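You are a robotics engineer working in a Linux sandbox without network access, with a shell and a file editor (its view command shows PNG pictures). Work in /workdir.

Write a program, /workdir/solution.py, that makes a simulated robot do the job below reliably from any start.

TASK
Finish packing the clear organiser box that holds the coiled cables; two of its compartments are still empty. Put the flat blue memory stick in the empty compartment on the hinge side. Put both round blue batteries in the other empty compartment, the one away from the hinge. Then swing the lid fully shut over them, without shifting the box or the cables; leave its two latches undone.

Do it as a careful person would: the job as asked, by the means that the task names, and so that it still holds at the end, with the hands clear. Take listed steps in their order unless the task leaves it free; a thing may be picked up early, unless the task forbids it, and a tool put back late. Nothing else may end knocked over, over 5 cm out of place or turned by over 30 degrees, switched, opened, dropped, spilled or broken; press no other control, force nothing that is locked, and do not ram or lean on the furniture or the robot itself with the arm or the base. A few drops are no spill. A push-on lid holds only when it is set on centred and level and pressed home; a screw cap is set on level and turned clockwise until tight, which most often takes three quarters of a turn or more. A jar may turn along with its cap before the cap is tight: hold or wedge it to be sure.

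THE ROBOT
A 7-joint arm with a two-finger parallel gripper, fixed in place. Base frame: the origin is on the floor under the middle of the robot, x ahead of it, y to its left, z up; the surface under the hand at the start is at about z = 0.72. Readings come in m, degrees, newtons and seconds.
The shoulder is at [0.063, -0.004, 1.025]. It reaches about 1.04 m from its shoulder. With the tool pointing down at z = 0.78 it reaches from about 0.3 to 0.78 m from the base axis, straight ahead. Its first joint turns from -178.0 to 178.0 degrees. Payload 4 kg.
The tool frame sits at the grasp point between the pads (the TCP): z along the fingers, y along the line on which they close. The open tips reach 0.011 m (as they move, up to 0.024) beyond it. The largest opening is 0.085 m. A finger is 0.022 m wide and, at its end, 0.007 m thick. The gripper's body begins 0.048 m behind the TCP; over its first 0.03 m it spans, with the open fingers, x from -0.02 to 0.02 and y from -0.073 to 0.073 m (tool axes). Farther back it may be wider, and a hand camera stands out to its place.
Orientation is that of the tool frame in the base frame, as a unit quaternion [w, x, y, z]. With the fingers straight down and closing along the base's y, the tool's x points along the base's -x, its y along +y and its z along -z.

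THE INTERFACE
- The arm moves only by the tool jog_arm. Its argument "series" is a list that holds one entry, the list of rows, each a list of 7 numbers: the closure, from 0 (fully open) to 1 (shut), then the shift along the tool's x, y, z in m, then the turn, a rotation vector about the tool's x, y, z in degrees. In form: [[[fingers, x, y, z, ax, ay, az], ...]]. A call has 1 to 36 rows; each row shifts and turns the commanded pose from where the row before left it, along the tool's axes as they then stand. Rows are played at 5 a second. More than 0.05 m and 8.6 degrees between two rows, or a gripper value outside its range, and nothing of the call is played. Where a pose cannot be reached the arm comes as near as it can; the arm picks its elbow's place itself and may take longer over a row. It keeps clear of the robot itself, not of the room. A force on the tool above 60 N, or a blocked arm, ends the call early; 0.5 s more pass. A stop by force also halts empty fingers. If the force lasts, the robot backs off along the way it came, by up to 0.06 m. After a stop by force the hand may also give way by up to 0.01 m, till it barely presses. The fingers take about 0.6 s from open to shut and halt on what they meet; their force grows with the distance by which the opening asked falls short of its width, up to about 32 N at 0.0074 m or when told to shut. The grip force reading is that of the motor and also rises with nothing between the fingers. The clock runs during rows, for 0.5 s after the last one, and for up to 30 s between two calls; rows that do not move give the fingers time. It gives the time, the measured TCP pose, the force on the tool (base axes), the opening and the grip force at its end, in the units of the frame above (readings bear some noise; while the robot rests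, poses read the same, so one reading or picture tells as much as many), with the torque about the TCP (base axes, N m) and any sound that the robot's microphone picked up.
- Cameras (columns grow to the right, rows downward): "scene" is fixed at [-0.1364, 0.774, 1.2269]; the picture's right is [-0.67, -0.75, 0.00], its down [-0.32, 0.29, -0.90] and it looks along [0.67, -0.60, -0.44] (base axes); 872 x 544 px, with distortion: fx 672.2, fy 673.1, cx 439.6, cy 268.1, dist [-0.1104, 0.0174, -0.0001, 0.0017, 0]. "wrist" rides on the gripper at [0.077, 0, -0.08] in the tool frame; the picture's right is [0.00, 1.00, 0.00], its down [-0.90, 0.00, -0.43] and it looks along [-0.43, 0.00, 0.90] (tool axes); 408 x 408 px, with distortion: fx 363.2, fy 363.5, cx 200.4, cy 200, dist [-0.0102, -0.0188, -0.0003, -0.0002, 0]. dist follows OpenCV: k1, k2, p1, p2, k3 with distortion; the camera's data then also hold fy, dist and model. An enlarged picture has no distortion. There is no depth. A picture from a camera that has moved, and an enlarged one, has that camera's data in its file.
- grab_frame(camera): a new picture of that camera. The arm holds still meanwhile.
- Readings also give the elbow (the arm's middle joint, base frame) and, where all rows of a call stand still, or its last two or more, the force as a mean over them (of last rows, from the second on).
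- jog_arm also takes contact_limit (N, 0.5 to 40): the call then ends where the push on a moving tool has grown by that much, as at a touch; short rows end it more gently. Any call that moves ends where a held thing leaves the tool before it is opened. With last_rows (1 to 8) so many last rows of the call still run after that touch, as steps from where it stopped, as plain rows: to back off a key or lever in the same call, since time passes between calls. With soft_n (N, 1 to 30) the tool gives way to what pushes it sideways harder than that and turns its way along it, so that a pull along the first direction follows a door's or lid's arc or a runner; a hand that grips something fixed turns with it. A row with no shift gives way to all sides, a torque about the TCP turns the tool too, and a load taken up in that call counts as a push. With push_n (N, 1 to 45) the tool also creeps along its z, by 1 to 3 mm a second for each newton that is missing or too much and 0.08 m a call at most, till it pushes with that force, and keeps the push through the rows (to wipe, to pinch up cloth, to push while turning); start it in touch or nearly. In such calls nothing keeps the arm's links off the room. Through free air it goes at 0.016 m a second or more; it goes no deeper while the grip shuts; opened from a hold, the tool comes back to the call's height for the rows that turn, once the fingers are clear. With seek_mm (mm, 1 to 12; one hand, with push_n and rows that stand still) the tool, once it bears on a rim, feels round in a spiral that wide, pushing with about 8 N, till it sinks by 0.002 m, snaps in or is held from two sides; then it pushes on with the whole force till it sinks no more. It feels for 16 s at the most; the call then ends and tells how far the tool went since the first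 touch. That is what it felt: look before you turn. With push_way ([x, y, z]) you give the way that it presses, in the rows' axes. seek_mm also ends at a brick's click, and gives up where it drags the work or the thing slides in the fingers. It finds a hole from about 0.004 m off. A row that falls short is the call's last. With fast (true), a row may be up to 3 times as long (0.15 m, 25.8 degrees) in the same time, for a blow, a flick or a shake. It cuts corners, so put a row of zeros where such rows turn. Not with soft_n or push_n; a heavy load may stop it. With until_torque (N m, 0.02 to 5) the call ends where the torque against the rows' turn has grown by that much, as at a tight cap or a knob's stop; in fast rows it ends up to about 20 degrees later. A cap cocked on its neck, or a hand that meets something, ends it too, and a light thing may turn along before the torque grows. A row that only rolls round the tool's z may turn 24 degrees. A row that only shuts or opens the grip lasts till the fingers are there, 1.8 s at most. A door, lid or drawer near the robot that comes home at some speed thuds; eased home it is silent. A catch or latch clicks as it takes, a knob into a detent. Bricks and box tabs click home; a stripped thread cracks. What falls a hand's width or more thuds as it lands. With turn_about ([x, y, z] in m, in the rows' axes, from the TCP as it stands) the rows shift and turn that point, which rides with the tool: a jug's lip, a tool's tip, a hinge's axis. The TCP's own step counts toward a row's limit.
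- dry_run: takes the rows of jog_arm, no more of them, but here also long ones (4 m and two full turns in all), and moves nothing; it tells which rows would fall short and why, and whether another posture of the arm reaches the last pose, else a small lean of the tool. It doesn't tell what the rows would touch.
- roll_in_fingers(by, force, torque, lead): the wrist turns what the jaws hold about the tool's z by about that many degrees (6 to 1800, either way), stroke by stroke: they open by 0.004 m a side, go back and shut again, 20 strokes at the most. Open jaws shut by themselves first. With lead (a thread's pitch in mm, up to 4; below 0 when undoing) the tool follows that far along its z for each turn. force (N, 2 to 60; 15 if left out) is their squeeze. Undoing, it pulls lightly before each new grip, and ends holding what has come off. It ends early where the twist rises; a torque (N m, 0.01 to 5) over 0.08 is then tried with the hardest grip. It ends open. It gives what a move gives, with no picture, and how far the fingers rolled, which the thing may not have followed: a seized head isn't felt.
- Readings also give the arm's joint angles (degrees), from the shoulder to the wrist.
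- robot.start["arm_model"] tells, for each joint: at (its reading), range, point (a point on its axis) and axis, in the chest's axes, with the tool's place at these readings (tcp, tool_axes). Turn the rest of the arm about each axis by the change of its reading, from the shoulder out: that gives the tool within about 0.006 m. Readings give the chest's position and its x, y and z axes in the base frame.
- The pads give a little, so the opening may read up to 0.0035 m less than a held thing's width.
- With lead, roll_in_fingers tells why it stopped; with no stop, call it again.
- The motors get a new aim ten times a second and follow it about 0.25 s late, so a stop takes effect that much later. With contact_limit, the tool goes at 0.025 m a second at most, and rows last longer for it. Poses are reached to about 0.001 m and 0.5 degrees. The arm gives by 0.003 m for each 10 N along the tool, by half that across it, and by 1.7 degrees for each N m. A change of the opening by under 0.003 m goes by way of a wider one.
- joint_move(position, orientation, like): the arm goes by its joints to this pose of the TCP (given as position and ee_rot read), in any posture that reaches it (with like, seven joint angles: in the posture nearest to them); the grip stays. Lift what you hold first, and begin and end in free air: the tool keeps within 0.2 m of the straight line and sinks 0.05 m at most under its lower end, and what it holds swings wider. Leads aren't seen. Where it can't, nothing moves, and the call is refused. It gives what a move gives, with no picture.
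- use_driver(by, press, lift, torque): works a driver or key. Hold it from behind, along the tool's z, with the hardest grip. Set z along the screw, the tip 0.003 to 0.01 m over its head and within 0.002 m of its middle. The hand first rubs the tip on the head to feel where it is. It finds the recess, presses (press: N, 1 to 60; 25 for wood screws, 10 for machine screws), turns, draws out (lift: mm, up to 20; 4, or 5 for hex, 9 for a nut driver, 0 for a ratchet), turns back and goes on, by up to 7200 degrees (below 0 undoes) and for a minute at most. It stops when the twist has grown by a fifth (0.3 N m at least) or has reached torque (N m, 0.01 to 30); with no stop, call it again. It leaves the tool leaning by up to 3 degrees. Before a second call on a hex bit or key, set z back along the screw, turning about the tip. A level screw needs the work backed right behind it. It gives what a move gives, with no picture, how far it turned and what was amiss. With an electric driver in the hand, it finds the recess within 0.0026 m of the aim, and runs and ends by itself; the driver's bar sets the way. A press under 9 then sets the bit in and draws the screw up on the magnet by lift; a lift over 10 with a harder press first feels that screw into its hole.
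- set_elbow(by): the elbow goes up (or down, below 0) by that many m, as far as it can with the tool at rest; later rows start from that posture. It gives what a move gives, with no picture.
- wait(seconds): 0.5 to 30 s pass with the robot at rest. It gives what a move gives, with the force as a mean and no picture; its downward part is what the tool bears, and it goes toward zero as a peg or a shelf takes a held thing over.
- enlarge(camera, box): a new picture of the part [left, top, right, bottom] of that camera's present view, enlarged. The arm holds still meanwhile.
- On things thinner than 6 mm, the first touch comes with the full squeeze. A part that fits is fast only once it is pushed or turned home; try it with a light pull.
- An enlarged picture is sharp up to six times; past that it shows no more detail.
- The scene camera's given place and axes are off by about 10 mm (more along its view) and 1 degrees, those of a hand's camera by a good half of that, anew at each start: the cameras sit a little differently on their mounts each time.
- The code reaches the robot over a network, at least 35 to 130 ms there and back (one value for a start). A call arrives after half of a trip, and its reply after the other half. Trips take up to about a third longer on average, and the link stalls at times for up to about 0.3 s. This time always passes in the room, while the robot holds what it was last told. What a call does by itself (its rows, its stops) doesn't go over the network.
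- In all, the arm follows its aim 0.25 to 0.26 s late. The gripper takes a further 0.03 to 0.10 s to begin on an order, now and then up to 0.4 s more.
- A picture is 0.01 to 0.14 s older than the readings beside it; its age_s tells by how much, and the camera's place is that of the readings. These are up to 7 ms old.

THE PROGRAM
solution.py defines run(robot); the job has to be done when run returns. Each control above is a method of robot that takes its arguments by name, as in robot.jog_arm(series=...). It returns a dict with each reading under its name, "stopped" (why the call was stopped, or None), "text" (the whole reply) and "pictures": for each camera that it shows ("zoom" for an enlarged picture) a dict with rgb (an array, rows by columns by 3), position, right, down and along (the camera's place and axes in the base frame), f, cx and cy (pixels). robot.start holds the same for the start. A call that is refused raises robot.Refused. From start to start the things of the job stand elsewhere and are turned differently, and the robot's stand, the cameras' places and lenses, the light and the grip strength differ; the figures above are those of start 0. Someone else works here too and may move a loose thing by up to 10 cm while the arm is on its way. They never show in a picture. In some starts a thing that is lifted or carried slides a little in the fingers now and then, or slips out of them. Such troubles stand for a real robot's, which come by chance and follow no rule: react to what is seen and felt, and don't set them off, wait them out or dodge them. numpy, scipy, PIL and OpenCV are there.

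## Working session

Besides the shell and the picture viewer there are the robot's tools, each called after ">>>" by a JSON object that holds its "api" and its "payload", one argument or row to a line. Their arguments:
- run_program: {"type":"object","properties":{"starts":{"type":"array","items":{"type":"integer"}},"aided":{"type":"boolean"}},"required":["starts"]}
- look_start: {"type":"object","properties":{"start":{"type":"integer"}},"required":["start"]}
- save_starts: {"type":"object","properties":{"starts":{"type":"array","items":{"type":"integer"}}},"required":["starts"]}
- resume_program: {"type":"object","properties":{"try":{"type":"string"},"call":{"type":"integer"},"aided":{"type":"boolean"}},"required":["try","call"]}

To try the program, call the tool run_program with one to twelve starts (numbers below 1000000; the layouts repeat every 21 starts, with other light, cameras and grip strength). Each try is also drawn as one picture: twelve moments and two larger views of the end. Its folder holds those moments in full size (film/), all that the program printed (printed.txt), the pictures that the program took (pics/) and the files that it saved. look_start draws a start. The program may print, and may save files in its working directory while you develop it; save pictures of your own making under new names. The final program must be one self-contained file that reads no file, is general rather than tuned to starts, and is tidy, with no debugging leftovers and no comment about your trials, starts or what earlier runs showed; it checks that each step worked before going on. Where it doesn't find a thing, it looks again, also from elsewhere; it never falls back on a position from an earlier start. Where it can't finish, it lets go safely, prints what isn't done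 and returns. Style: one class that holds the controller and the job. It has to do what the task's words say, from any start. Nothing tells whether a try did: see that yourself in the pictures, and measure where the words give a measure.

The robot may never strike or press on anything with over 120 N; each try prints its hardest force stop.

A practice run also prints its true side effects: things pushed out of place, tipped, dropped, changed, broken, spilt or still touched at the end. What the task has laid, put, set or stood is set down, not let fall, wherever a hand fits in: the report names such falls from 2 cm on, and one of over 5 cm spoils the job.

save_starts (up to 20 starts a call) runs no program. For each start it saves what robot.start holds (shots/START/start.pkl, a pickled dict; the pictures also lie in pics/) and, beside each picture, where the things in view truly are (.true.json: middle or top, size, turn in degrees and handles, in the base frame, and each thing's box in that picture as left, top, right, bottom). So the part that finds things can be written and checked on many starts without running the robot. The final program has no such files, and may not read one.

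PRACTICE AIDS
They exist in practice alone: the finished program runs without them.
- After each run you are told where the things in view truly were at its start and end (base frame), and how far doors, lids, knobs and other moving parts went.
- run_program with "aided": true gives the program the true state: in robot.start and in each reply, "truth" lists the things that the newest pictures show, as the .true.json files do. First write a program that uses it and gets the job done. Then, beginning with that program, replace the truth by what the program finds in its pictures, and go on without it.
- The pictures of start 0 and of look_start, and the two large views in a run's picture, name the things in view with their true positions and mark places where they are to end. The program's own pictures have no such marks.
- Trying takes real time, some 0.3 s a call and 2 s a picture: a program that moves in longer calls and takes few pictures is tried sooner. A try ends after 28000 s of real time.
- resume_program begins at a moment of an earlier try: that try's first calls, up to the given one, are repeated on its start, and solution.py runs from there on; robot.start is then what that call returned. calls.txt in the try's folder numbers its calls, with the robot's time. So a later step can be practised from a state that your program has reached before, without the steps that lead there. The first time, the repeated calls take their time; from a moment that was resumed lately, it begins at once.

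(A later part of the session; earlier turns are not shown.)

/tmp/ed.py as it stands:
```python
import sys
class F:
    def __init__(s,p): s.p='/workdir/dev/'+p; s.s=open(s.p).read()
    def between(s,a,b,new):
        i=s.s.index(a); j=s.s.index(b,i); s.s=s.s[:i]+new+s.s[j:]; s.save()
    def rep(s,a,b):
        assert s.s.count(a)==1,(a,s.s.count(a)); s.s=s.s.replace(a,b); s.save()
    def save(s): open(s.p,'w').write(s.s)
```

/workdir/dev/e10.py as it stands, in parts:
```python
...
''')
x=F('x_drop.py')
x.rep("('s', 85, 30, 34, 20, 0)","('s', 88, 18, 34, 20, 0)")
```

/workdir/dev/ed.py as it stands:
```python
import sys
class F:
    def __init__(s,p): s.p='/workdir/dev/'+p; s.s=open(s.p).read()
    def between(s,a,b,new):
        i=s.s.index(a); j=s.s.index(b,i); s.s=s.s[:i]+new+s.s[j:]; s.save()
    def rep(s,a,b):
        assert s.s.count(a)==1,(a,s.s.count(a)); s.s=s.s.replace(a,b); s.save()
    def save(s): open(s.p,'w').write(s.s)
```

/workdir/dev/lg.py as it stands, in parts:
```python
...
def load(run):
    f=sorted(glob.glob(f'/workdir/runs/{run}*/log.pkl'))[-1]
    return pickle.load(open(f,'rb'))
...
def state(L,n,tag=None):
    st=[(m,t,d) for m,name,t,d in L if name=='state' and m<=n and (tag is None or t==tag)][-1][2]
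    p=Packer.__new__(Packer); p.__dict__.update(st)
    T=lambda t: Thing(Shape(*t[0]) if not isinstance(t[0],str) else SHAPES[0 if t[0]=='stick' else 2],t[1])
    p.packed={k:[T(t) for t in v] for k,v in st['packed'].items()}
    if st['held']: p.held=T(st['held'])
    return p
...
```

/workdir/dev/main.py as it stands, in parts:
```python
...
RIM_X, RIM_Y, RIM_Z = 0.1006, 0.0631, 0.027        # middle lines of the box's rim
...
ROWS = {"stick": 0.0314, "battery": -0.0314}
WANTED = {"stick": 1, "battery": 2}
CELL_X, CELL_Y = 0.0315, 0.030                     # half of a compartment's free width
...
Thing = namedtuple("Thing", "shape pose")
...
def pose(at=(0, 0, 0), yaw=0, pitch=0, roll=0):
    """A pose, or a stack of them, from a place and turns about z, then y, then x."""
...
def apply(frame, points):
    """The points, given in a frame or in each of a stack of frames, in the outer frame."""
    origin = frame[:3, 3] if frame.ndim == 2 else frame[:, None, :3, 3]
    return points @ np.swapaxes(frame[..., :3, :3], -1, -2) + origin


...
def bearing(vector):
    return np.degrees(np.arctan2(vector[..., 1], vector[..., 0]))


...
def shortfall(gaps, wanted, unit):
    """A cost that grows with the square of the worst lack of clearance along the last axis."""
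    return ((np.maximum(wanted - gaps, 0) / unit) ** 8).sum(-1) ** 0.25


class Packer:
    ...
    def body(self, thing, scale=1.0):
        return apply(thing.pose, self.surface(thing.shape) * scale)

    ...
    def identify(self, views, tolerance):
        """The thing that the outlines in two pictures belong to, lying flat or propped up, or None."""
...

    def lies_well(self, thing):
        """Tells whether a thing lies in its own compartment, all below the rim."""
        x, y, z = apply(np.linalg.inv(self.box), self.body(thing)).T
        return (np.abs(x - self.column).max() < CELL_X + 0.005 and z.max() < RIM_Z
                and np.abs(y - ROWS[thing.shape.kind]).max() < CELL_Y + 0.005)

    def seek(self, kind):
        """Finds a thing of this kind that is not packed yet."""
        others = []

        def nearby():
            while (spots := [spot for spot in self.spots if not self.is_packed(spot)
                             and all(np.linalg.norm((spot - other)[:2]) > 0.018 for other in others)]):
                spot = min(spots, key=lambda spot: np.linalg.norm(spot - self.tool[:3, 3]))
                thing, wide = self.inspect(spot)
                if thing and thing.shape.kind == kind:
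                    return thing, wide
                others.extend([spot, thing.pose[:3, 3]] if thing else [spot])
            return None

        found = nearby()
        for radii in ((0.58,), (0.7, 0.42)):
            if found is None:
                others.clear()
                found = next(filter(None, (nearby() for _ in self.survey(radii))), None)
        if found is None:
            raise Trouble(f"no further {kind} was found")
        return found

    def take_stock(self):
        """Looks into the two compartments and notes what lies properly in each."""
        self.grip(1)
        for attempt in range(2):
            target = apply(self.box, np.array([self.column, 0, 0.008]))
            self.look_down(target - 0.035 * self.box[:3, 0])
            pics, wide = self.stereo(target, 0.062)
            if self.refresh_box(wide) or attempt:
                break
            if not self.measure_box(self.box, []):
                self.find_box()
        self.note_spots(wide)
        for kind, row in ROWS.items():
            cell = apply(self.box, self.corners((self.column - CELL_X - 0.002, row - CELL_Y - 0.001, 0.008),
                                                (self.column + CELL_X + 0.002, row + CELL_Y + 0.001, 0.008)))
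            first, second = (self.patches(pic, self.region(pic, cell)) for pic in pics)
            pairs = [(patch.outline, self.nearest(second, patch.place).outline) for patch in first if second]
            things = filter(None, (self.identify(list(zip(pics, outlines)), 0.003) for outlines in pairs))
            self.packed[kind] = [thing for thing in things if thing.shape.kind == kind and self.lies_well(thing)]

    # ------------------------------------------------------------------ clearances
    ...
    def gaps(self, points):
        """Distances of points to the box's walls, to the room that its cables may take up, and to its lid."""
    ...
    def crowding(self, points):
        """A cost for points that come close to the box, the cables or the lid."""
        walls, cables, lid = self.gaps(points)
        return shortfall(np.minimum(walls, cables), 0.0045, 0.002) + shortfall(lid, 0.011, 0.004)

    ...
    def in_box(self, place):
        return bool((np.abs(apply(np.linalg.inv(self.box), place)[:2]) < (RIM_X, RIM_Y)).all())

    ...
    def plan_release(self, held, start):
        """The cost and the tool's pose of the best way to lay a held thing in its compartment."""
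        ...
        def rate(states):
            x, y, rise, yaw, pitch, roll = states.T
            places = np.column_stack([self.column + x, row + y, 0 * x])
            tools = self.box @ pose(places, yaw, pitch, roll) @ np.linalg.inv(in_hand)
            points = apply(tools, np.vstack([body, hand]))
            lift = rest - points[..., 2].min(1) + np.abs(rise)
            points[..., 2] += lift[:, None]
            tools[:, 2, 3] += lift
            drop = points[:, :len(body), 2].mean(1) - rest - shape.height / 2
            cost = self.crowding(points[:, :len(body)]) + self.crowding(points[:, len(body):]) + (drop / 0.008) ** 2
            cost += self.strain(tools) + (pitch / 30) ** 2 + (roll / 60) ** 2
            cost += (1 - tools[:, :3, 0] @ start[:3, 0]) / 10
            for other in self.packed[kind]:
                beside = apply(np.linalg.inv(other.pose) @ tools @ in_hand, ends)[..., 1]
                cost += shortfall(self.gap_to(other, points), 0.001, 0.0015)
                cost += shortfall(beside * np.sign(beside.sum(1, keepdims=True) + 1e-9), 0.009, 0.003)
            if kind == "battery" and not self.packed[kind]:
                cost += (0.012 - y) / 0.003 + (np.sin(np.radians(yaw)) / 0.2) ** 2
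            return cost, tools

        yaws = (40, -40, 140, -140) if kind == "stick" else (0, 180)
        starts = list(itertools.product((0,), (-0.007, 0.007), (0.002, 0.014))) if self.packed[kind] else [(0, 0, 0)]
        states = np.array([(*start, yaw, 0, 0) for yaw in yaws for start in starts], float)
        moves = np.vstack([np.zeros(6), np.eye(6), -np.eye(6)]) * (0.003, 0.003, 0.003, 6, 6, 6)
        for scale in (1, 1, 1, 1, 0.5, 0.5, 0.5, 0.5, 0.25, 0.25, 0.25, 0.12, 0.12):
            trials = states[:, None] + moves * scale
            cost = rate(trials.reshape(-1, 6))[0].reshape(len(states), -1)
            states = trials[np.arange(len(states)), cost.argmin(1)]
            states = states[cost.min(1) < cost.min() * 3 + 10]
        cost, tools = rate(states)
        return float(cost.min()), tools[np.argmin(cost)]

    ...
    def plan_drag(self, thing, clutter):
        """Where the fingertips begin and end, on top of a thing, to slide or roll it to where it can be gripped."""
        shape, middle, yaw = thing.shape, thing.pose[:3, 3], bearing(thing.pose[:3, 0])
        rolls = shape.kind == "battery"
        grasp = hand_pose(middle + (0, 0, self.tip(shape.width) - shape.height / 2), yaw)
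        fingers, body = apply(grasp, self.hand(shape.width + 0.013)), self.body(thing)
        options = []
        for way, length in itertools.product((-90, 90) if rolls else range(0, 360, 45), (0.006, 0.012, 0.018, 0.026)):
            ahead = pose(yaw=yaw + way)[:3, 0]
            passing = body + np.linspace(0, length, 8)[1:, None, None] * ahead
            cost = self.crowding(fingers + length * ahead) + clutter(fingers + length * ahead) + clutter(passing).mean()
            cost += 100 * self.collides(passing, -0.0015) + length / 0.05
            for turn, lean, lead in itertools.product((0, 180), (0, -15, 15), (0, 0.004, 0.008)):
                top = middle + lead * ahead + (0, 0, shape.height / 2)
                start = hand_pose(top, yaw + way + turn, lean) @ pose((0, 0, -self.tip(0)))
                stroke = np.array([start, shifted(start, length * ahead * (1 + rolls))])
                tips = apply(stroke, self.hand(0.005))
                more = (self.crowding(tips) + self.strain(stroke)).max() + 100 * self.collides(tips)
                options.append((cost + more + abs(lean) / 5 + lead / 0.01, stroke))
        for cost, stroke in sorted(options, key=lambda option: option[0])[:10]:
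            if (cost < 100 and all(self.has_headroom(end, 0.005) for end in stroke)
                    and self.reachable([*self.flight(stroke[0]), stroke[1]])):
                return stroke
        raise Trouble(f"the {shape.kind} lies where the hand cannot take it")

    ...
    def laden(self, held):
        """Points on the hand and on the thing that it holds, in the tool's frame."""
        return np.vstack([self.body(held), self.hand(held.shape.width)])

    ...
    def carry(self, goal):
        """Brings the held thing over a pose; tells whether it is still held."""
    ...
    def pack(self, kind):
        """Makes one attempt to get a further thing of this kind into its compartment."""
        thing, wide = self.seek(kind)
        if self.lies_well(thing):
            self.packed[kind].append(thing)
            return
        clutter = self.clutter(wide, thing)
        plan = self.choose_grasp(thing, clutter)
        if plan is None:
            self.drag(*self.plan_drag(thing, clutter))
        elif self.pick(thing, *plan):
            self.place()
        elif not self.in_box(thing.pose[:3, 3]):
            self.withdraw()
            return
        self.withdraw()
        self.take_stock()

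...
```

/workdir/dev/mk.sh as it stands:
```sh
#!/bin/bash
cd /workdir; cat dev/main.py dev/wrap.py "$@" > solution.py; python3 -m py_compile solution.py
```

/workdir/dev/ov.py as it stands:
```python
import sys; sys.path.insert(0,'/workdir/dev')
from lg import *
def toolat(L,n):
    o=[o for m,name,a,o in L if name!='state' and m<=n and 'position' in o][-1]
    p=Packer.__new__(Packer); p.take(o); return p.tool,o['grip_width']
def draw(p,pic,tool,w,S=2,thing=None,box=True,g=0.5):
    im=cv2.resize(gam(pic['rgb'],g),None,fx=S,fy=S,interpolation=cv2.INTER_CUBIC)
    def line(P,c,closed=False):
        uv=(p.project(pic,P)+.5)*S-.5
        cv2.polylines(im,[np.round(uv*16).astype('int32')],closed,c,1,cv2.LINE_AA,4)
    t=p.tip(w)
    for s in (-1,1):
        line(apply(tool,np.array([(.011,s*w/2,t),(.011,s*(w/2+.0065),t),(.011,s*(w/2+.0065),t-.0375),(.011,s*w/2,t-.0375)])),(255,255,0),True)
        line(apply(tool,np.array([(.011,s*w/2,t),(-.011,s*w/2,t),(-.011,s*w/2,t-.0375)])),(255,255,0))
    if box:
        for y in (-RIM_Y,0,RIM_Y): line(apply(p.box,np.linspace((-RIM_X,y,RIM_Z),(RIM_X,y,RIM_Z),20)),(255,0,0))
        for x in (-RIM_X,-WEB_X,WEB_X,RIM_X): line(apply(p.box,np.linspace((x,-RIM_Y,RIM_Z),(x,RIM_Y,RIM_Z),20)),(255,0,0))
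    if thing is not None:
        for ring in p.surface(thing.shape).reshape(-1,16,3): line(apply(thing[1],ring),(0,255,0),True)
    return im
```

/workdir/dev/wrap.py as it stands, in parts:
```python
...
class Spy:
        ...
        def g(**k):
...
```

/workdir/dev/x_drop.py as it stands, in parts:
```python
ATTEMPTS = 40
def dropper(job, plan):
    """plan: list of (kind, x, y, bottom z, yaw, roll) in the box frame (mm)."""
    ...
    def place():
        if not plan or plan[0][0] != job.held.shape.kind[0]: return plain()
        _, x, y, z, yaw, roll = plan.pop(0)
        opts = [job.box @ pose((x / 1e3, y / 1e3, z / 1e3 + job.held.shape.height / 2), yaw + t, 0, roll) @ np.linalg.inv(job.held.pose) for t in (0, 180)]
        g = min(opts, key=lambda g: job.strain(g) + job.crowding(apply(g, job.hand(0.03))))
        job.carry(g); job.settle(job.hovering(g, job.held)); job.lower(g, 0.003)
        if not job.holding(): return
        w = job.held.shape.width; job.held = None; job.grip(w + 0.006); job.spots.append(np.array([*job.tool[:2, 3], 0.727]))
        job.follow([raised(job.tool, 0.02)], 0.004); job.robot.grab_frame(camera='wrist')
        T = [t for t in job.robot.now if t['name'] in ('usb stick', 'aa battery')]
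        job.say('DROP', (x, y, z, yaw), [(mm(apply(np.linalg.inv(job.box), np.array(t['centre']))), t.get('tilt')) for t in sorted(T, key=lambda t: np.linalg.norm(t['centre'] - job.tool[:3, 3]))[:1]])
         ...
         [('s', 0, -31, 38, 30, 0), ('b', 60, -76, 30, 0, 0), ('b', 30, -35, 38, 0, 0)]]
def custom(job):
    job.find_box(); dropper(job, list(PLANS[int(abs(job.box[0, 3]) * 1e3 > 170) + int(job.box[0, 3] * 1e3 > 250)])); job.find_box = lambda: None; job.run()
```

```bash
cd /workdir/dev; cat > e11.py <<'E'
from ed import F
m=F('main.py')
m.between('''    def lies_well(self, thing):''','''    def seek(self, kind):''','''    def inset(self, points, kind):
        """How far points lie inside the outline of the compartment for this kind of thing."""
        x, y, _ = np.moveaxis(apply(np.linalg.inv(self.box), points), -1, 0)
        return np.minimum(CELL_X - np.abs(x - self.column), CELL_Y - np.abs(y - ROWS[kind]))

    def yaw_in_box(self, thing):
        return bearing(thing.pose[:3, 0]) - bearing(self.box[:3, 0])

    def stowed(self, kind, things):
        """Those of the things that lie in their compartment below the rim, and leave room for any still to come."""
        things = [thing for thing in things if thing.shape.kind == kind
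                  and self.inset(self.body(thing), kind).min() > -0.005
                  and self.body(thing)[:, 2].max() < self.table + RIM_Z]
        if len(things) >= WANTED[kind]:
            return things
        return [thing for thing in things if abs((self.yaw_in_box(thing) + 45) % 90 - 45) < 20]

''')
m.rep('''            things = filter(None, (self.identify(list(zip(pics, outlines)), 0.003) for outlines in pairs))
            self.packed[kind] = [thing for thing in things if thing.shape.kind == kind and self.lies_well(thing)]
''','''            things = [self.identify(list(zip(pics, outlines)), 0.003) for outlines in pairs]
            self.packed[kind] = self.stowed(kind, filter(None, things))
''')
m.rep('''        if self.lies_well(thing):
            self.packed[kind].append(thing)
            return
''','''        if len(self.stowed(kind, [*self.packed[kind], thing])) > len(self.packed[kind]):
            self.packed[kind].append(thing)
            return
''')
m.rep('''                spot = min(spots, key=lambda spot: np.linalg.norm(spot - self.tool[:3, 3]))
''','''                spot = min(spots, key=lambda spot: (not self.in_box(spot), np.linalg.norm(spot - self.tool[:3, 3])))
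''')
m.rep('''            cost = self.crowding(points[:, :len(body)]) + self.crowding(points[:, len(body):]) + (drop / 0.008) ** 2
''','''            cost = self.crowding(points[:, :len(body)]) + self.crowding(points[:, len(body):]) + (drop / 0.008) ** 2
            cost += shortfall(self.inset(points[:, :len(body)], kind), 0, 0.001)
''')
m.between('''        yaws = (40, -40, 140, -140) if kind''','''        moves = np.vstack([np.zeros(6)''','''        if self.packed[kind]:
            yaw = self.yaw_in_box(self.packed[kind][0])
            states = np.array([(*pose(yaw=yaw)[:2, 1] * aside, rise, yaw + turn, 0, 0)
                               for aside, rise, turn in itertools.product((-0.007, 0.007), (0.002, 0.014), (0, 180))])
        else:
            states = np.array([(0.0, 0, 0, yaw, 0, 0) for yaw in ((40, -40, 140, -140) if kind == "stick" else (0, 180))])
''')
m.rep('''        for way, length in itertools.product((-90, 90) if rolls else range(0, 360, 45), (0.006, 0.012, 0.018, 0.026)):
''','''        for way, length in itertools.product((-90, 90) if rolls else range(0, 360, 45), (0.006, 0.01, 0.018, 0.026)):
''')
m.rep('''            for turn, lean, lead in itertools.product((0, 180), (0, -15, 15), (0, 0.004, 0.008)):
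''','''            for turn, lean, lead in itertools.product((0, 180), (0, -15, 15), (-0.008, 0, 0.004, 0.008)):
                if rolls and length + lead > 0.011:    # it would roll out from under the fingertips
                    continue
''')
m.rep('''abs(lean) / 5 + lead / 0.01, stroke))''','''abs(lean) / 5 + abs(lead) / 0.01, stroke))''')
x=F('x_drop.py')
x.rep("ATTEMPTS = 40\n","")
x.rep("        job.carry(g); job.settle","        if not job.carry(g): return\n        job.settle")
x.between("PLANS = ","def custom","""PLANS = [[('b', 112, -25, 30, 90, 0), ('b', 67, -31, 14, 90, 0)],
         [('b', 67, -31, 14, 45, 0), ('b', 67, -8, 32, 90, 0)],
         [('b', 80, -34, 30, 70, 0), ('b', 60, -25, 32, 20, 0)]]
""")
E
PYTHONPATH=. python3 e11.py; awk 'length>120 {print FNR": "$0}' main.py; grep -n lies_well *.py | cut -c1-100 | grep -v main_v; cat > t8.py <<'E'
from lg import *
import time
for r,n in (('032_start79',466),('032_start80',544),('030_start51',150),('030_start63',150)):
    L=load(r); n=min(m for m,name,t,d in L if name=='state' and t=='picked' and m>=n-20); p=state(L,n,'picked')
    if not p.held or not p.packed['battery']: print('skip',r); continue
    o=p.packed['battery'][0]
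    for x,y,yaw in ((66.8,-26,0),(66.8,-31,15),(66,-33,90),(50,-33,90),(88,-31,90),(66,-31,72),(66,-31,108),(66.8,-9,0),(66.8,-53,180)):
        p.packed['battery']=[Thing(o.shape,p.box@pose((x/1e3,y/1e3,0.0092),yaw))]
        t=time.time(); c,tool=p.plan_release(p.held,p.tool); g=np.linalg.inv(p.box)@tool@p.held.pose
        w,_,l=p.gaps(apply(tool,p.laden(p.held)))
        print(r[4:],(x,y,yaw),'cost %.1f'%c,(g[:3,3]*1e3).round(),Rotation.from_matrix(g[:3,:3]).as_euler('ZYX',degrees=True).round(),'wall %.1f lid %.1f'%(w.min()*1e3,l.min()*1e3))
E
python3 t8.py
```

```text
896:             states = np.array([(0.0, 0, 0, yaw, 0, 0) for yaw in ((40, -40, 140, -140) if kind == "stick" else (0, 180))])
e11.py:3:m.between('''    def lies_well(self, thing):''','''    def seek(self, kind):''','''    def 
e11.py:22:            self.packed[kind] = [thing for thing in things if thing.shape.kind == kind and
e11.py:26:m.rep('''        if self.lies_well(thing):
e8.py:90:            self.packed[kind] = [thing for thing in things if thing and thing.shape.kind ==
e8.py:93:            self.packed[kind] = [thing for thing in things if thing.shape.kind == kind and 
t_half.py:22:        res.append(t and (t.shape.kind[0],round(min(p.fit_thing(v,k,(.002,.002,.0003,3,
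t_stock.py:15:                res.append(t and (t.shape.kind[0],round(p.fit_thing(v,t,(0,)*6)[1]*1e3
start79 (66.8, -26, 0) cost 2.2 [ 68. -35.  21.] [ 0.  0. -2.] wall 5.4 lid 27.8
start79 (66.8, -31, 15) cost 2.9 [ 68. -40.  23.] [ 15.   0. -14.] wall 4.5 lid 16.4
start79 (66, -33, 90) cost 3.0 [ 57. -31.  22.] [90.  0. 14.] wall 5.0 lid 29.7
start79 (50, -33, 90) cost 1.0 [ 66. -31.  17.] [93.  0. 14.] wall 4.7 lid 28.1
start79 (88, -31, 90) cost 0.3 [ 63. -31.  12.] [-92.   4.   3.] wall 4.5 lid 12.1
start79 (66, -31, 72) cost 3.4 [ 75. -31.  23.] [-106.    6.    7.] wall 4.1 lid 10.7
start79 (66, -31, 108) cost 3.3 [ 74. -31.  22.] [108.  -1.  -2.] wall 4.1 lid 30.7
start79 (66.8, -9, 0) cost 0.2 [ 66. -35.  13.] [ 0.  0. -1.] wall 6.0 lid 30.0
start79 (66.8, -53, 180) cost 0.3 [ 68. -28.  13.] [ 0. -1.  0.] wall 5.7 lid 23.8
start80 (66.8, -26, 0) cost 1.9 [ 65. -37.  19.] [ 3. -6. -2.] wall 4.6 lid 28.0
start80 (66.8, -31, 15) cost 2.3 [ 66. -40.  19.] [ 15. -12. -12.] wall 4.9 lid 10.8
start80 (66, -33, 90) cost 3.1 [ 57. -31.  22.] [-89.   0. -14.] wall 4.9 lid 68.0
start80 (50, -33, 90) cost 0.9 [ 65. -31.  14.] [-90. -10. -14.] wall 4.1 lid 47.8
start80 (88, -31, 90) cost 0.4 [ 61. -31.  13.] [-90.   0.  -3.] wall 5.0 lid 68.6
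start80 (66, -31, 72) cost 2.7 [ 78. -31.  22.] [-110.    0.    8.] wall 4.2 lid 58.2
start80 (66, -31, 108) cost 2.7 [ 56. -31.  21.] [-71.   0.  -6.] wall 4.1 lid 60.0
start80 (66.8, -9, 0) cost 0.2 [ 67. -34.  11.] [-1.  0.  4.] wall 6.3 lid 36.1
start80 (66.8, -53, 180) cost 0.3 [ 67. -28.  12.] [-1.  0. -2.] wall 6.3 lid 22.2
start51 (66.8, -26, 0) cost 1.4 [ 67. -38.  19.] [-174.    8.    9.] wall 5.7 lid 19.8
start51 (66.8, -31, 15) cost 1.9 [ 68. -42.  20.] [-162.    4.   11.] wall 4.7 lid 13.5
start51 (66, -33, 90) cost 2.6 [ 57. -32.  21.] [91.  1. 14.] wall 4.7 lid 65.5
start51 (50, -33, 90) cost 0.6 [ 73. -31.  14.] [90.  6. -4.] wall 4.4 lid 56.5
start51 (88, -31, 90) cost 0.2 [ 63. -31.  11.] [91.  0. -3.] wall 4.9 lid 68.5
start51 (66, -31, 72) cost 3.1 [ 74. -32.  22.] [72.  0.  5.] wall 4.0 lid 67.4
start51 (66, -31, 108) cost 2.4 [ 56. -32.  21.] [108.   0.   7.] wall 4.0 lid 60.1
start51 (66.8, -9, 0) cost 0.1 [ 68. -35.  11.] [180.   0.  -2.] wall 6.0 lid 33.1
start51 (66.8, -53, 180) cost 0.1 [ 67. -29.  11.] [-177.    4.    0.] wall 6.0 lid 23.7
start63 (66.8, -26, 0) cost 2.7 [ 67. -35.  22.] [180.   0.  -3.] wall 6.4 lid 34.9
start63 (66.8, -31, 15) cost 3.9 [ 68. -39.  24.] [15.  0. -9.] wall 4.5 lid 17.5
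start63 (66, -33, 90) cost 3.7 [ 75. -31.  24.] [-90.  -2.  10.] wall 4.7 lid 52.2
start63 (50, -33, 90) cost 1.9 [ 73. -31.  20.] [-95.   0.   8.] wall 4.5 lid 54.3
start63 (88, -31, 90) cost 0.5 [ 63. -31.  14.] [-91.   4.   4.] wall 4.6 lid 63.5
start63 (66, -31, 72) cost 3.4 [ 74. -31.  23.] [-108.    0.    1.] wall 4.1 lid 51.7
start63 (66, -31, 108) cost 3.8 [ 57. -31.  24.] [-72.  -2. -11.] wall 4.1 lid 43.0
start63 (66.8, -9, 0) cost 0.4 [ 67. -34.  14.] [-179.    0.   -3.] wall 6.3 lid 34.9
start63 (66.8, -53, 180) cost 0.4 [ 68. -28.  13.] [180.  -6.   0.] wall 4.7 lid 23.9
```

```bash
cd /workdir/dev; cat > e12.py <<'E'
from ed import F
m=F('main.py')
m.rep('''            states = np.array([(0.0, 0, 0, yaw, 0, 0) for yaw in ((40, -40, 140, -140) if kind == "stick" else (0, 180))])
''','''            yaws = (40, -40, 140, -140) if kind == "stick" else (0, 180)
            states = np.array([(0, 0, 0, yaw, 0, 0) for yaw in yaws], float)
''')
E
PYTHONPATH=. python3 e12.py; cd ..; dev/mk.sh dev/x_drop.py
```

```text
(no output)
```

>>> {"api": "run_program", "payload": {
  "starts": [79,83,84],
  "aided": true
}}

```text
start 79: the program ran to its end; ended at 481 s after 347 calls; force stops 0; side effects: none; picture: runs/033_start79/film.png
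truly, at the start (base frame, m): usb stick middle [0.53, 0.32, 0.724], turned -171.0 degrees; organiser box back right compartment top [0.145, 0.597, 0.722], turned 0.0 degrees; aa battery middle [0.337, 0.5, 0.727], turned -52.0 degrees; organiser box front right compartment top [0.145, 0.534, 0.722], turned 0.0 degrees; aa battery middle [0.536, 0.465, 0.727], turned -158.0 degrees; organiser box lid middle [0.078, 0.635, 0.813], turned to 87.7 degrees (shut 0.0, open 200.0); marker pen middle [0.178, 0.375, 0.729], turned 0.0 degrees; right organiser box latch middle [0.134, 0.629, 0.887], turned to 88.0 degrees (shut 0.0, open 110.0); coiled ivory cable small plug middle [0.089, 0.509, 0.733], turned -91.0 degrees; left organiser box latch middle [0.022, 0.629, 0.887], turned to 88.0 degrees (shut 0.0, open 110.0); coiled ivory cable wide plug middle [0.084, 0.552, 0.735], turned -70.0 degrees; coiled ivory cable middle [0.075, 0.533, 0.727]; clear organiser box middle [0.078, 0.563, 0.733], turned 0.0 degrees; back middle coiled white cable wide plug middle [0.085, 0.584, 0.735], turned 133.0 degrees; back middle coiled white cable middle [0.08, 0.599, 0.727]; front left coiled white cable wide plug middle [0.01, 0.518, 0.734], turned 120.0 degrees
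truly, at the end (base frame, m): usb stick middle [0.149, 0.598, 0.727], turned 130.0 degrees; organiser box back right compartment top [0.146, 0.598, 0.722], turned 0.0 degrees; aa battery middle [0.165, 0.533, 0.729], turned -95.0 degrees; organiser box front right compartment top [0.145, 0.535, 0.722], turned 0.0 degrees; aa battery middle [0.121, 0.534, 0.729], turned -92.0 degrees; organiser box lid middle [0.079, 0.567, 0.753], turned to -0.0 degrees (shut 0.0, open 200.0); left organiser box latch middle [0.022, 0.494, 0.75], turned to 88.0 degrees (shut 0.0, open 110.0); right organiser box latch middle [0.134, 0.493, 0.75], turned to 88.0 degrees (shut 0.0, open 110.0); coiled ivory cable small plug middle [0.089, 0.511, 0.733], turned -92.0 degrees; coiled ivory cable wide plug middle [0.084, 0.553, 0.734], turned -70.0 degrees; coiled ivory cable middle [0.075, 0.534, 0.727]; front left coiled white cable wide plug middle [0.01, 0.521, 0.734], turned 120.0 degrees; back middle coiled white cable wide plug middle [0.085, 0.586, 0.734], turned 133.0 degrees; clear organiser box middle [0.079, 0.565, 0.733], turned 0.0 degrees; front left coiled white cable middle [0.013, 0.538, 0.727]; front left coiled white cable small plug middle [-0.007, 0.555, 0.734], turned 114.0 degrees
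truly, parts that move: organiser box lid turns from 0 (shut) to 200 (open) degrees: 87.7 at the start, -0 to 87.8 on the way, -0 at the end; right organiser box latch turns from 0 (shut) to 110 (open) degrees: 88 at the start, 88 to 88 on the way, 88 at the end; left organiser box latch turns from 0 (shut) to 110 (open) degrees: 88 at the start, 88 to 88 on the way, 88 at the end; right bench drawer slides from 0 (shut) to 360 (open) mm: 0 at the start, 0 to 0 on the way, 0 at the end
The stick and both batteries are packed and the lid is shut.

start 83: the program ran to its end; ended at 497 s after 310 calls; force stops 0; side effects: none; picture: runs/033_start83/film.png
truly, at the start (base frame, m): usb stick middle [0.403, 0.511, 0.724], turned 177.0 degrees; organiser box back right compartment top [0.267, 0.465, 0.722], turned 0.0 degrees; aa battery middle [0.347, 0.406, 0.727], turned -170.0 degrees; organiser box front right compartment top [0.267, 0.402, 0.722], turned 0.0 degrees; aa battery middle [0.589, 0.335, 0.727], turned 27.0 degrees; organiser box lid middle [0.2, 0.503, 0.813], turned to 87.6 degrees (shut 0.0, open 200.0); marker pen middle [0.3, 0.243, 0.729], turned 0.0 degrees; coiled ivory cable small plug middle [0.212, 0.377, 0.734], turned -91.0 degrees; coiled ivory cable wide plug middle [0.207, 0.419, 0.734], turned -69.0 degrees; coiled ivory cable middle [0.198, 0.4, 0.727]; clear organiser box middle [0.2, 0.431, 0.733], turned 0.0 degrees; back middle coiled white cable wide plug middle [0.205, 0.451, 0.734], turned 131.0 degrees; back middle coiled white cable middle [0.203, 0.467, 0.728]; front left coiled white cable wide plug middle [0.133, 0.387, 0.734], turned 122.0 degrees; back middle coiled white cable small plug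 middle [0.181, 0.477, 0.736], turned 131.0 degrees; front left coiled white cable middle [0.136, 0.404, 0.727]
truly, at the end (base frame, m): usb stick middle [0.269, 0.463, 0.727], turned 132.0 degrees; organiser box back right compartment top [0.269, 0.463, 0.722], turned 0.0 degrees; aa battery middle [0.268, 0.411, 0.729], turned 177.0 degrees; organiser box front right compartment top [0.269, 0.4, 0.722], turned 0.0 degrees; aa battery middle [0.267, 0.387, 0.729], turned -5.0 degrees; organiser box lid middle [0.202, 0.431, 0.753], turned to -0.0 degrees (shut 0.0, open 200.0); left organiser box latch middle [0.146, 0.358, 0.75], turned to 88.0 degrees (shut 0.0, open 110.0); right organiser box latch middle [0.258, 0.358, 0.75], turned to 88.0 degrees (shut 0.0, open 110.0); coiled ivory cable small plug middle [0.214, 0.375, 0.734], turned -91.0 degrees; coiled ivory cable wide plug middle [0.21, 0.418, 0.734], turned -69.0 degrees; coiled ivory cable middle [0.201, 0.399, 0.727]; back middle coiled white cable wide plug middle [0.207, 0.45, 0.734], turned 131.0 degrees; clear organiser box middle [0.202, 0.43, 0.733], turned 0.0 degrees; front left coiled white cable wide plug middle [0.135, 0.385, 0.734], turned 123.0 degrees; front left coiled white cable middle [0.137, 0.402, 0.727]; front left coiled white cable small plug middle [0.117, 0.418, 0.734], turned 118.0 degrees
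truly, parts that move: organiser box lid turns from 0 (shut) to 200 (open) degrees: 87.6 at the start, -0 to 88.2 on the way, -0 at the end; right organiser box latch turns from 0 (shut) to 110 (open) degrees: 88 at the start, 88 to 88 on the way, 88 at the end; left organiser box latch turns from 0 (shut) to 110 (open) degrees: 88 at the start, 88 to 88 on the way, 88 at the end; right bench drawer slides from 0 (shut) to 360 (open) mm: 0 at the start, 0 to 0 on the way, 0 at the end
The stick and both batteries are packed and the lid is shut.

start 84: the program ran to its end; ended at 338 s after 226 calls; force stops 0; side effects: none; picture: runs/033_start84/film.png
truly, at the start (base frame, m): usb stick middle [0.31, 0.378, 0.724], turned -145.0 degrees; organiser box back right compartment top [0.413, 0.501, 0.722], turned -45.0 degrees; aa battery middle [0.448, 0.305, 0.727], turned -39.0 degrees; organiser box front right compartment top [0.369, 0.456, 0.722], turned -45.0 degrees; aa battery middle [0.651, 0.091, 0.727], turned -74.0 degrees; organiser box lid middle [0.393, 0.575, 0.813], turned to 87.8 degrees (shut 0.0, open 200.0)
truly, at the end (base frame, m): usb stick middle [0.412, 0.504, 0.727], turned 5.0 degrees; organiser box back right compartment top [0.414, 0.501, 0.722], turned -45.0 degrees; aa battery middle [0.379, 0.441, 0.729], turned -152.0 degrees; organiser box front right compartment top [0.369, 0.457, 0.722], turned -45.0 degrees; aa battery middle [0.372, 0.469, 0.729], turned 169.0 degrees; organiser box lid middle [0.344, 0.526, 0.753], turned to -0.0 degrees (shut 0.0, open 200.0); right organiser box latch middle [0.332, 0.434, 0.75], turned to 88.0 degrees (shut 0.0, open 110.0); left organiser box latch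 middle [0.252, 0.513, 0.75], turned to 88.0 degrees (shut 0.0, open 110.0); coiled ivory cable small plug middle [0.312, 0.479, 0.733], turned -136.0 degrees; coiled ivory cable wide plug middle [0.339, 0.512, 0.734], turned -115.0 degrees; back middle coiled white cable wide plug middle [0.376, 0.524, 0.741], turned 141.0 degrees; coiled ivory cable middle [0.319, 0.505, 0.727]; clear organiser box middle [0.343, 0.525, 0.733], turned -45.0 degrees; front left coiled white cable wide plug middle [0.263, 0.541, 0.734], turned 76.0 degrees; front left coiled white cable middle [0.277, 0.551, 0.727]; back left coiled white cable wide plug middle [0.329, 0.581, 0.734], turned 165.0 degrees
truly, parts that move: organiser box lid turns from 0 (shut) to 200 (open) degrees: 87.8 at the start, -0 to 87.8 on the way, -0 at the end; left organiser box latch turns from 0 (shut) to 110 (open) degrees: 88 at the start, 88 to 88 on the way, 88 at the end; right organiser box latch turns from 0 (shut) to 110 (open) degrees: 88 at the start, 88 to 88 on the way, 88 at the end; right bench drawer slides from 0 (shut) to 360 (open) mm: 0 at the start, 0 to 0 on the way, 0 at the end
The stick and both batteries are packed and the lid is shut.
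```

```bash
cd /workdir; for d in runs/033_*; do echo "== $d"; grep -E "DROP|DRAG|STOCK|PUT BACK|let go|STOP|None|Error|PICK False|inspect.*\(\[-?[0-9]{1,2}\.|inspect.*\(\[1[0-3][0-9]" $d/dbg.txt | sed -e 's/, /,/g' -e "s/'stick': \[[^b]*'battery'/B/" -e 's/,-\?0\.0//g' | cut -c1-130 | tail -n +3; done; python3 dev/slides.py 033
```

```text
== runs/033_start79
[120] DROP (112,-25,30,90) [([112.7,-26.2,6.6],8)]
[130] STOCK {B: []}
[139] inspect [190.7,533.9] ('battery',([113.2,-25.5,7.7],[89.9]))
[140] DRAG ([117.2,-25.5,38.9],[-0.1,180.0]) [12.0]
[152] DRAGGED [0.8,0.2,2.8] [129.6,-25.3,38.6]
[162] STOCK {B: []}
[171] inspect [197.6,533.1] ('battery',([119.2,-25.2,6.9],[89.9]))
[172] DRAG ([119.2,-25.2,38.1],[-0.1,180.0]) [20.0]
[184] DRAGGED [-0.7,0.2,0.7] [138.9,-23.9,36.9]
[194] STOCK {B: []}
[203] inspect [201.2,533.7] ('battery',([123.0,-25.1,7.2],[89.8]))
[204] DRAG ([123.0,-25.1,38.3],[-0.2,180.0]) [20.0,-0.1]
[215] DRAGGED [0.0,1.9] [143.2,-25.2,38.1]
[225] STOCK {B: []}
[234] inspect [210.5,533.6] ('battery',([132.9,-25.6,6.9],[89.8]))
[255] DROP (67,-31,14,90) [([73.1,-32.5,8.4],127)]
[265] STOCK {B: [([73.4,-32.4,9.6],[84.7])]}
[297] let go False [60.6,-32.3,19.2] true-est [0.2,0.8,-0.1] tilt 26 est -18
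[309] STOCK {B: [([86.2,-33.5,9.5],[85.0]),([43.2,-32.5,9.5],[87.8])]}
== runs/033_start83
[107] DROP (67,-31,14,45) [([65.9,-30.7,10.0],4)]
[117] STOCK {B: []}
[126] inspect [269.3,404.2] ('battery',([65.6,-31.4,9.8],[-134.2]))
[148] DROP (67,-8,32,90) [([68.7,-26.0,22.2],33)]
[158] STOCK {B: []}
[167] inspect [266.9,396.7] ('battery',([66.6,-23.3,21.1],[89.9,-27.6]))
[173] PICK False 0.0277 [74.5,38.0,19.9,109.4,-28.0,32.8,-125.5] t 257.4
[183] STOCK {B: []}
[192] inspect [267.3,396.8] ('battery',([66.4,-23.4,21.7],[89.9,-27.7]))
[214] let go False [67.2,-25.7,13.7] true-est [-0.2,-0.3,0.2] tilt 11 est 0
[226] STOCK {B: [([66.3,-23.4,9.5],[-2.4])]}
[258] let go False [64.8,-35.3,21.2] true-est [-1.4,0.2,-0.3] tilt 14 est 1
[270] STOCK {B: [([66.8,-19.5,10.1],[-2.3]),([64.4,-44.2,10.1],[175.8])]}
== runs/033_start84
[70] STOCK {B: []}
[100] DROP (80,-34,30,70) [([78.3,-33.3,8.5],11)]
[110] STOCK {B: [([78.8,-33.0,9.4],[70.8])]}
[145] inspect [397.5,438.5] None
[175] DROP (60,-25,32,20) [([60.3,-21.3,8.2],25)]
[185] STOCK {B: [([60.3,-20.3,9.5],[34.3]),([85.1,-34.8,9.5],[72.3])]}
033_start79 {'pen': 0, 'cable': 7, 'box': 2} F3
033_start83 [61 slide usb [1.3 0.2 2.7] tilt 8 w 0.0182 after 13s] {'pen': 0, 'cable': 3, 'box': 2} F2
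033_start84 {'cable': 1, 'box': 1, 'pen': 0} F2
```

```bash
cd /workdir/dev; cp main.py main_v7.py; cat > t9.py <<'E'
from lg import *
for r in sys.argv[1:]:
    L=load(r); H={}
    for n,name,a,o in L:
        if name=='state': continue
        for x in o.get('truth',[]):
            if 'centre' in x and ('cable' in x['name'] or x['name']=='clear organiser box'):
                h=H.setdefault(x['name'],[]); c=np.array(x['centre'])
                if not h or np.abs(c-h[-1][1]).max()>0.0005: h.append((n,c))
    print(r,[ (n,t) for n,name,t,o in L if name=='state' and t in('placed','swing')])
    for k,h in H.items():
        d=max(np.linalg.norm(c-h[0][1]) for n,c in h)
        if d>0.0035 or 'box' in k: print('  ',k,[(n,*((c-h[0][1])*1e3).round().astype(int).tolist()) for n,c in h])
E
python3 t9.py 033_start79 030_start51 029_start49
```

```text
033_start79 [(79, 'placed'), (299, 'placed'), (316, 'swing')]
   clear organiser box [(1, 0, 0, 0), (323, 1, 2, 0)]
   back middle coiled white cable small plug [(7, 0, 0, 0), (330, 2, 5, -4)]
030_start51 [(77, 'placed'), (124, 'placed'), (171, 'placed'), (188, 'swing')]
   clear organiser box [(4, 0, 0, 0), (215, 0, 3, 0)]
   back middle coiled white cable small plug [(4, 0, 0, 0), (202, 0, 1, 0), (218, 0, 4, -1)]
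029_start49 [(71, 'placed'), (115, 'placed'), (157, 'placed'), (174, 'swing')]
   clear organiser box [(7, 0, 0, 0), (181, 0, 1, 0)]
```

```bash
cd /workdir; cp dev/main.py solution.py; python3 -m py_compile solution.py; md5sum solution.py; grep -nE "truth|open\(|pickle|debug|TODO|print\(" solution.py; grep -n "#" solution.py | grep -v -- "-----" | cut -c1-150; ls runs/033_start79
```

```text
eb3094df985b7cd09b11ddf01acaacd9  solution.py
1281:            print("The stick and both batteries are packed and the lid is shut.")
1284:            print(f"Stopped: {trouble}. Not done: {', '.join(undone)}.")
19:CRUISE = 0.215                                     # height of the TCP over the table that clears the open lid
20:CLIMB = 0.12                                       # and that at which all but the fingers clear it
21:CAMERA = np.array([0.077, 0, -0.08])               # the hand camera's place and direction in the tool's frame
24:RIM_X, RIM_Y, RIM_Z = 0.1006, 0.0631, 0.027        # middle lines of the box's rim
25:WEB_X, WEB_Z = 0.0338, 0.026                       # top of its dividers
26:FOOT_X, FOOT_Y, FOOT_Z = 0.0884, 0.0509, 0.001     # the thin ridge in its floor
28:COLUMNS = (-0.0668, 0.0, 0.0668)                   # middles of the compartments
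31:CELL_X, CELL_Y = 0.0315, 0.030                     # half of a compartment's free width
36:          Shape("stick", 0.058, 0.009, 0.018, 0.003, 0.0135),          # standing on its narrow edge
99:        self.mount = np.zeros(6)      # error of the hand camera's stated place and turn
104:        self.spots = []               # places where something blue was seen
107:        self.held = None              # the thing in the fingers, in the tool's frame
108:        self.source = None            # the tool's pose when it last took a thing from the table
598:            points[:, 0] -= 0.004 * np.sign(points[:, 0]) * (points[:, 1] < 0.004)     # grazing flanks show no blue
964:                if rolls and length + lead > 0.011:    # it would roll out from under the fingertips
1104:        if abs(errors.sum()) > 0.005:                  # one end lies in shadow or in front of another blue thing
1145:            play = max(0.0018 - lowest, 0)             # fingers that open on the box's floor would drag it along
calls.txt
dbg.txt
film
film.png
log.pkl
pics
printed.txt
solution.py
```

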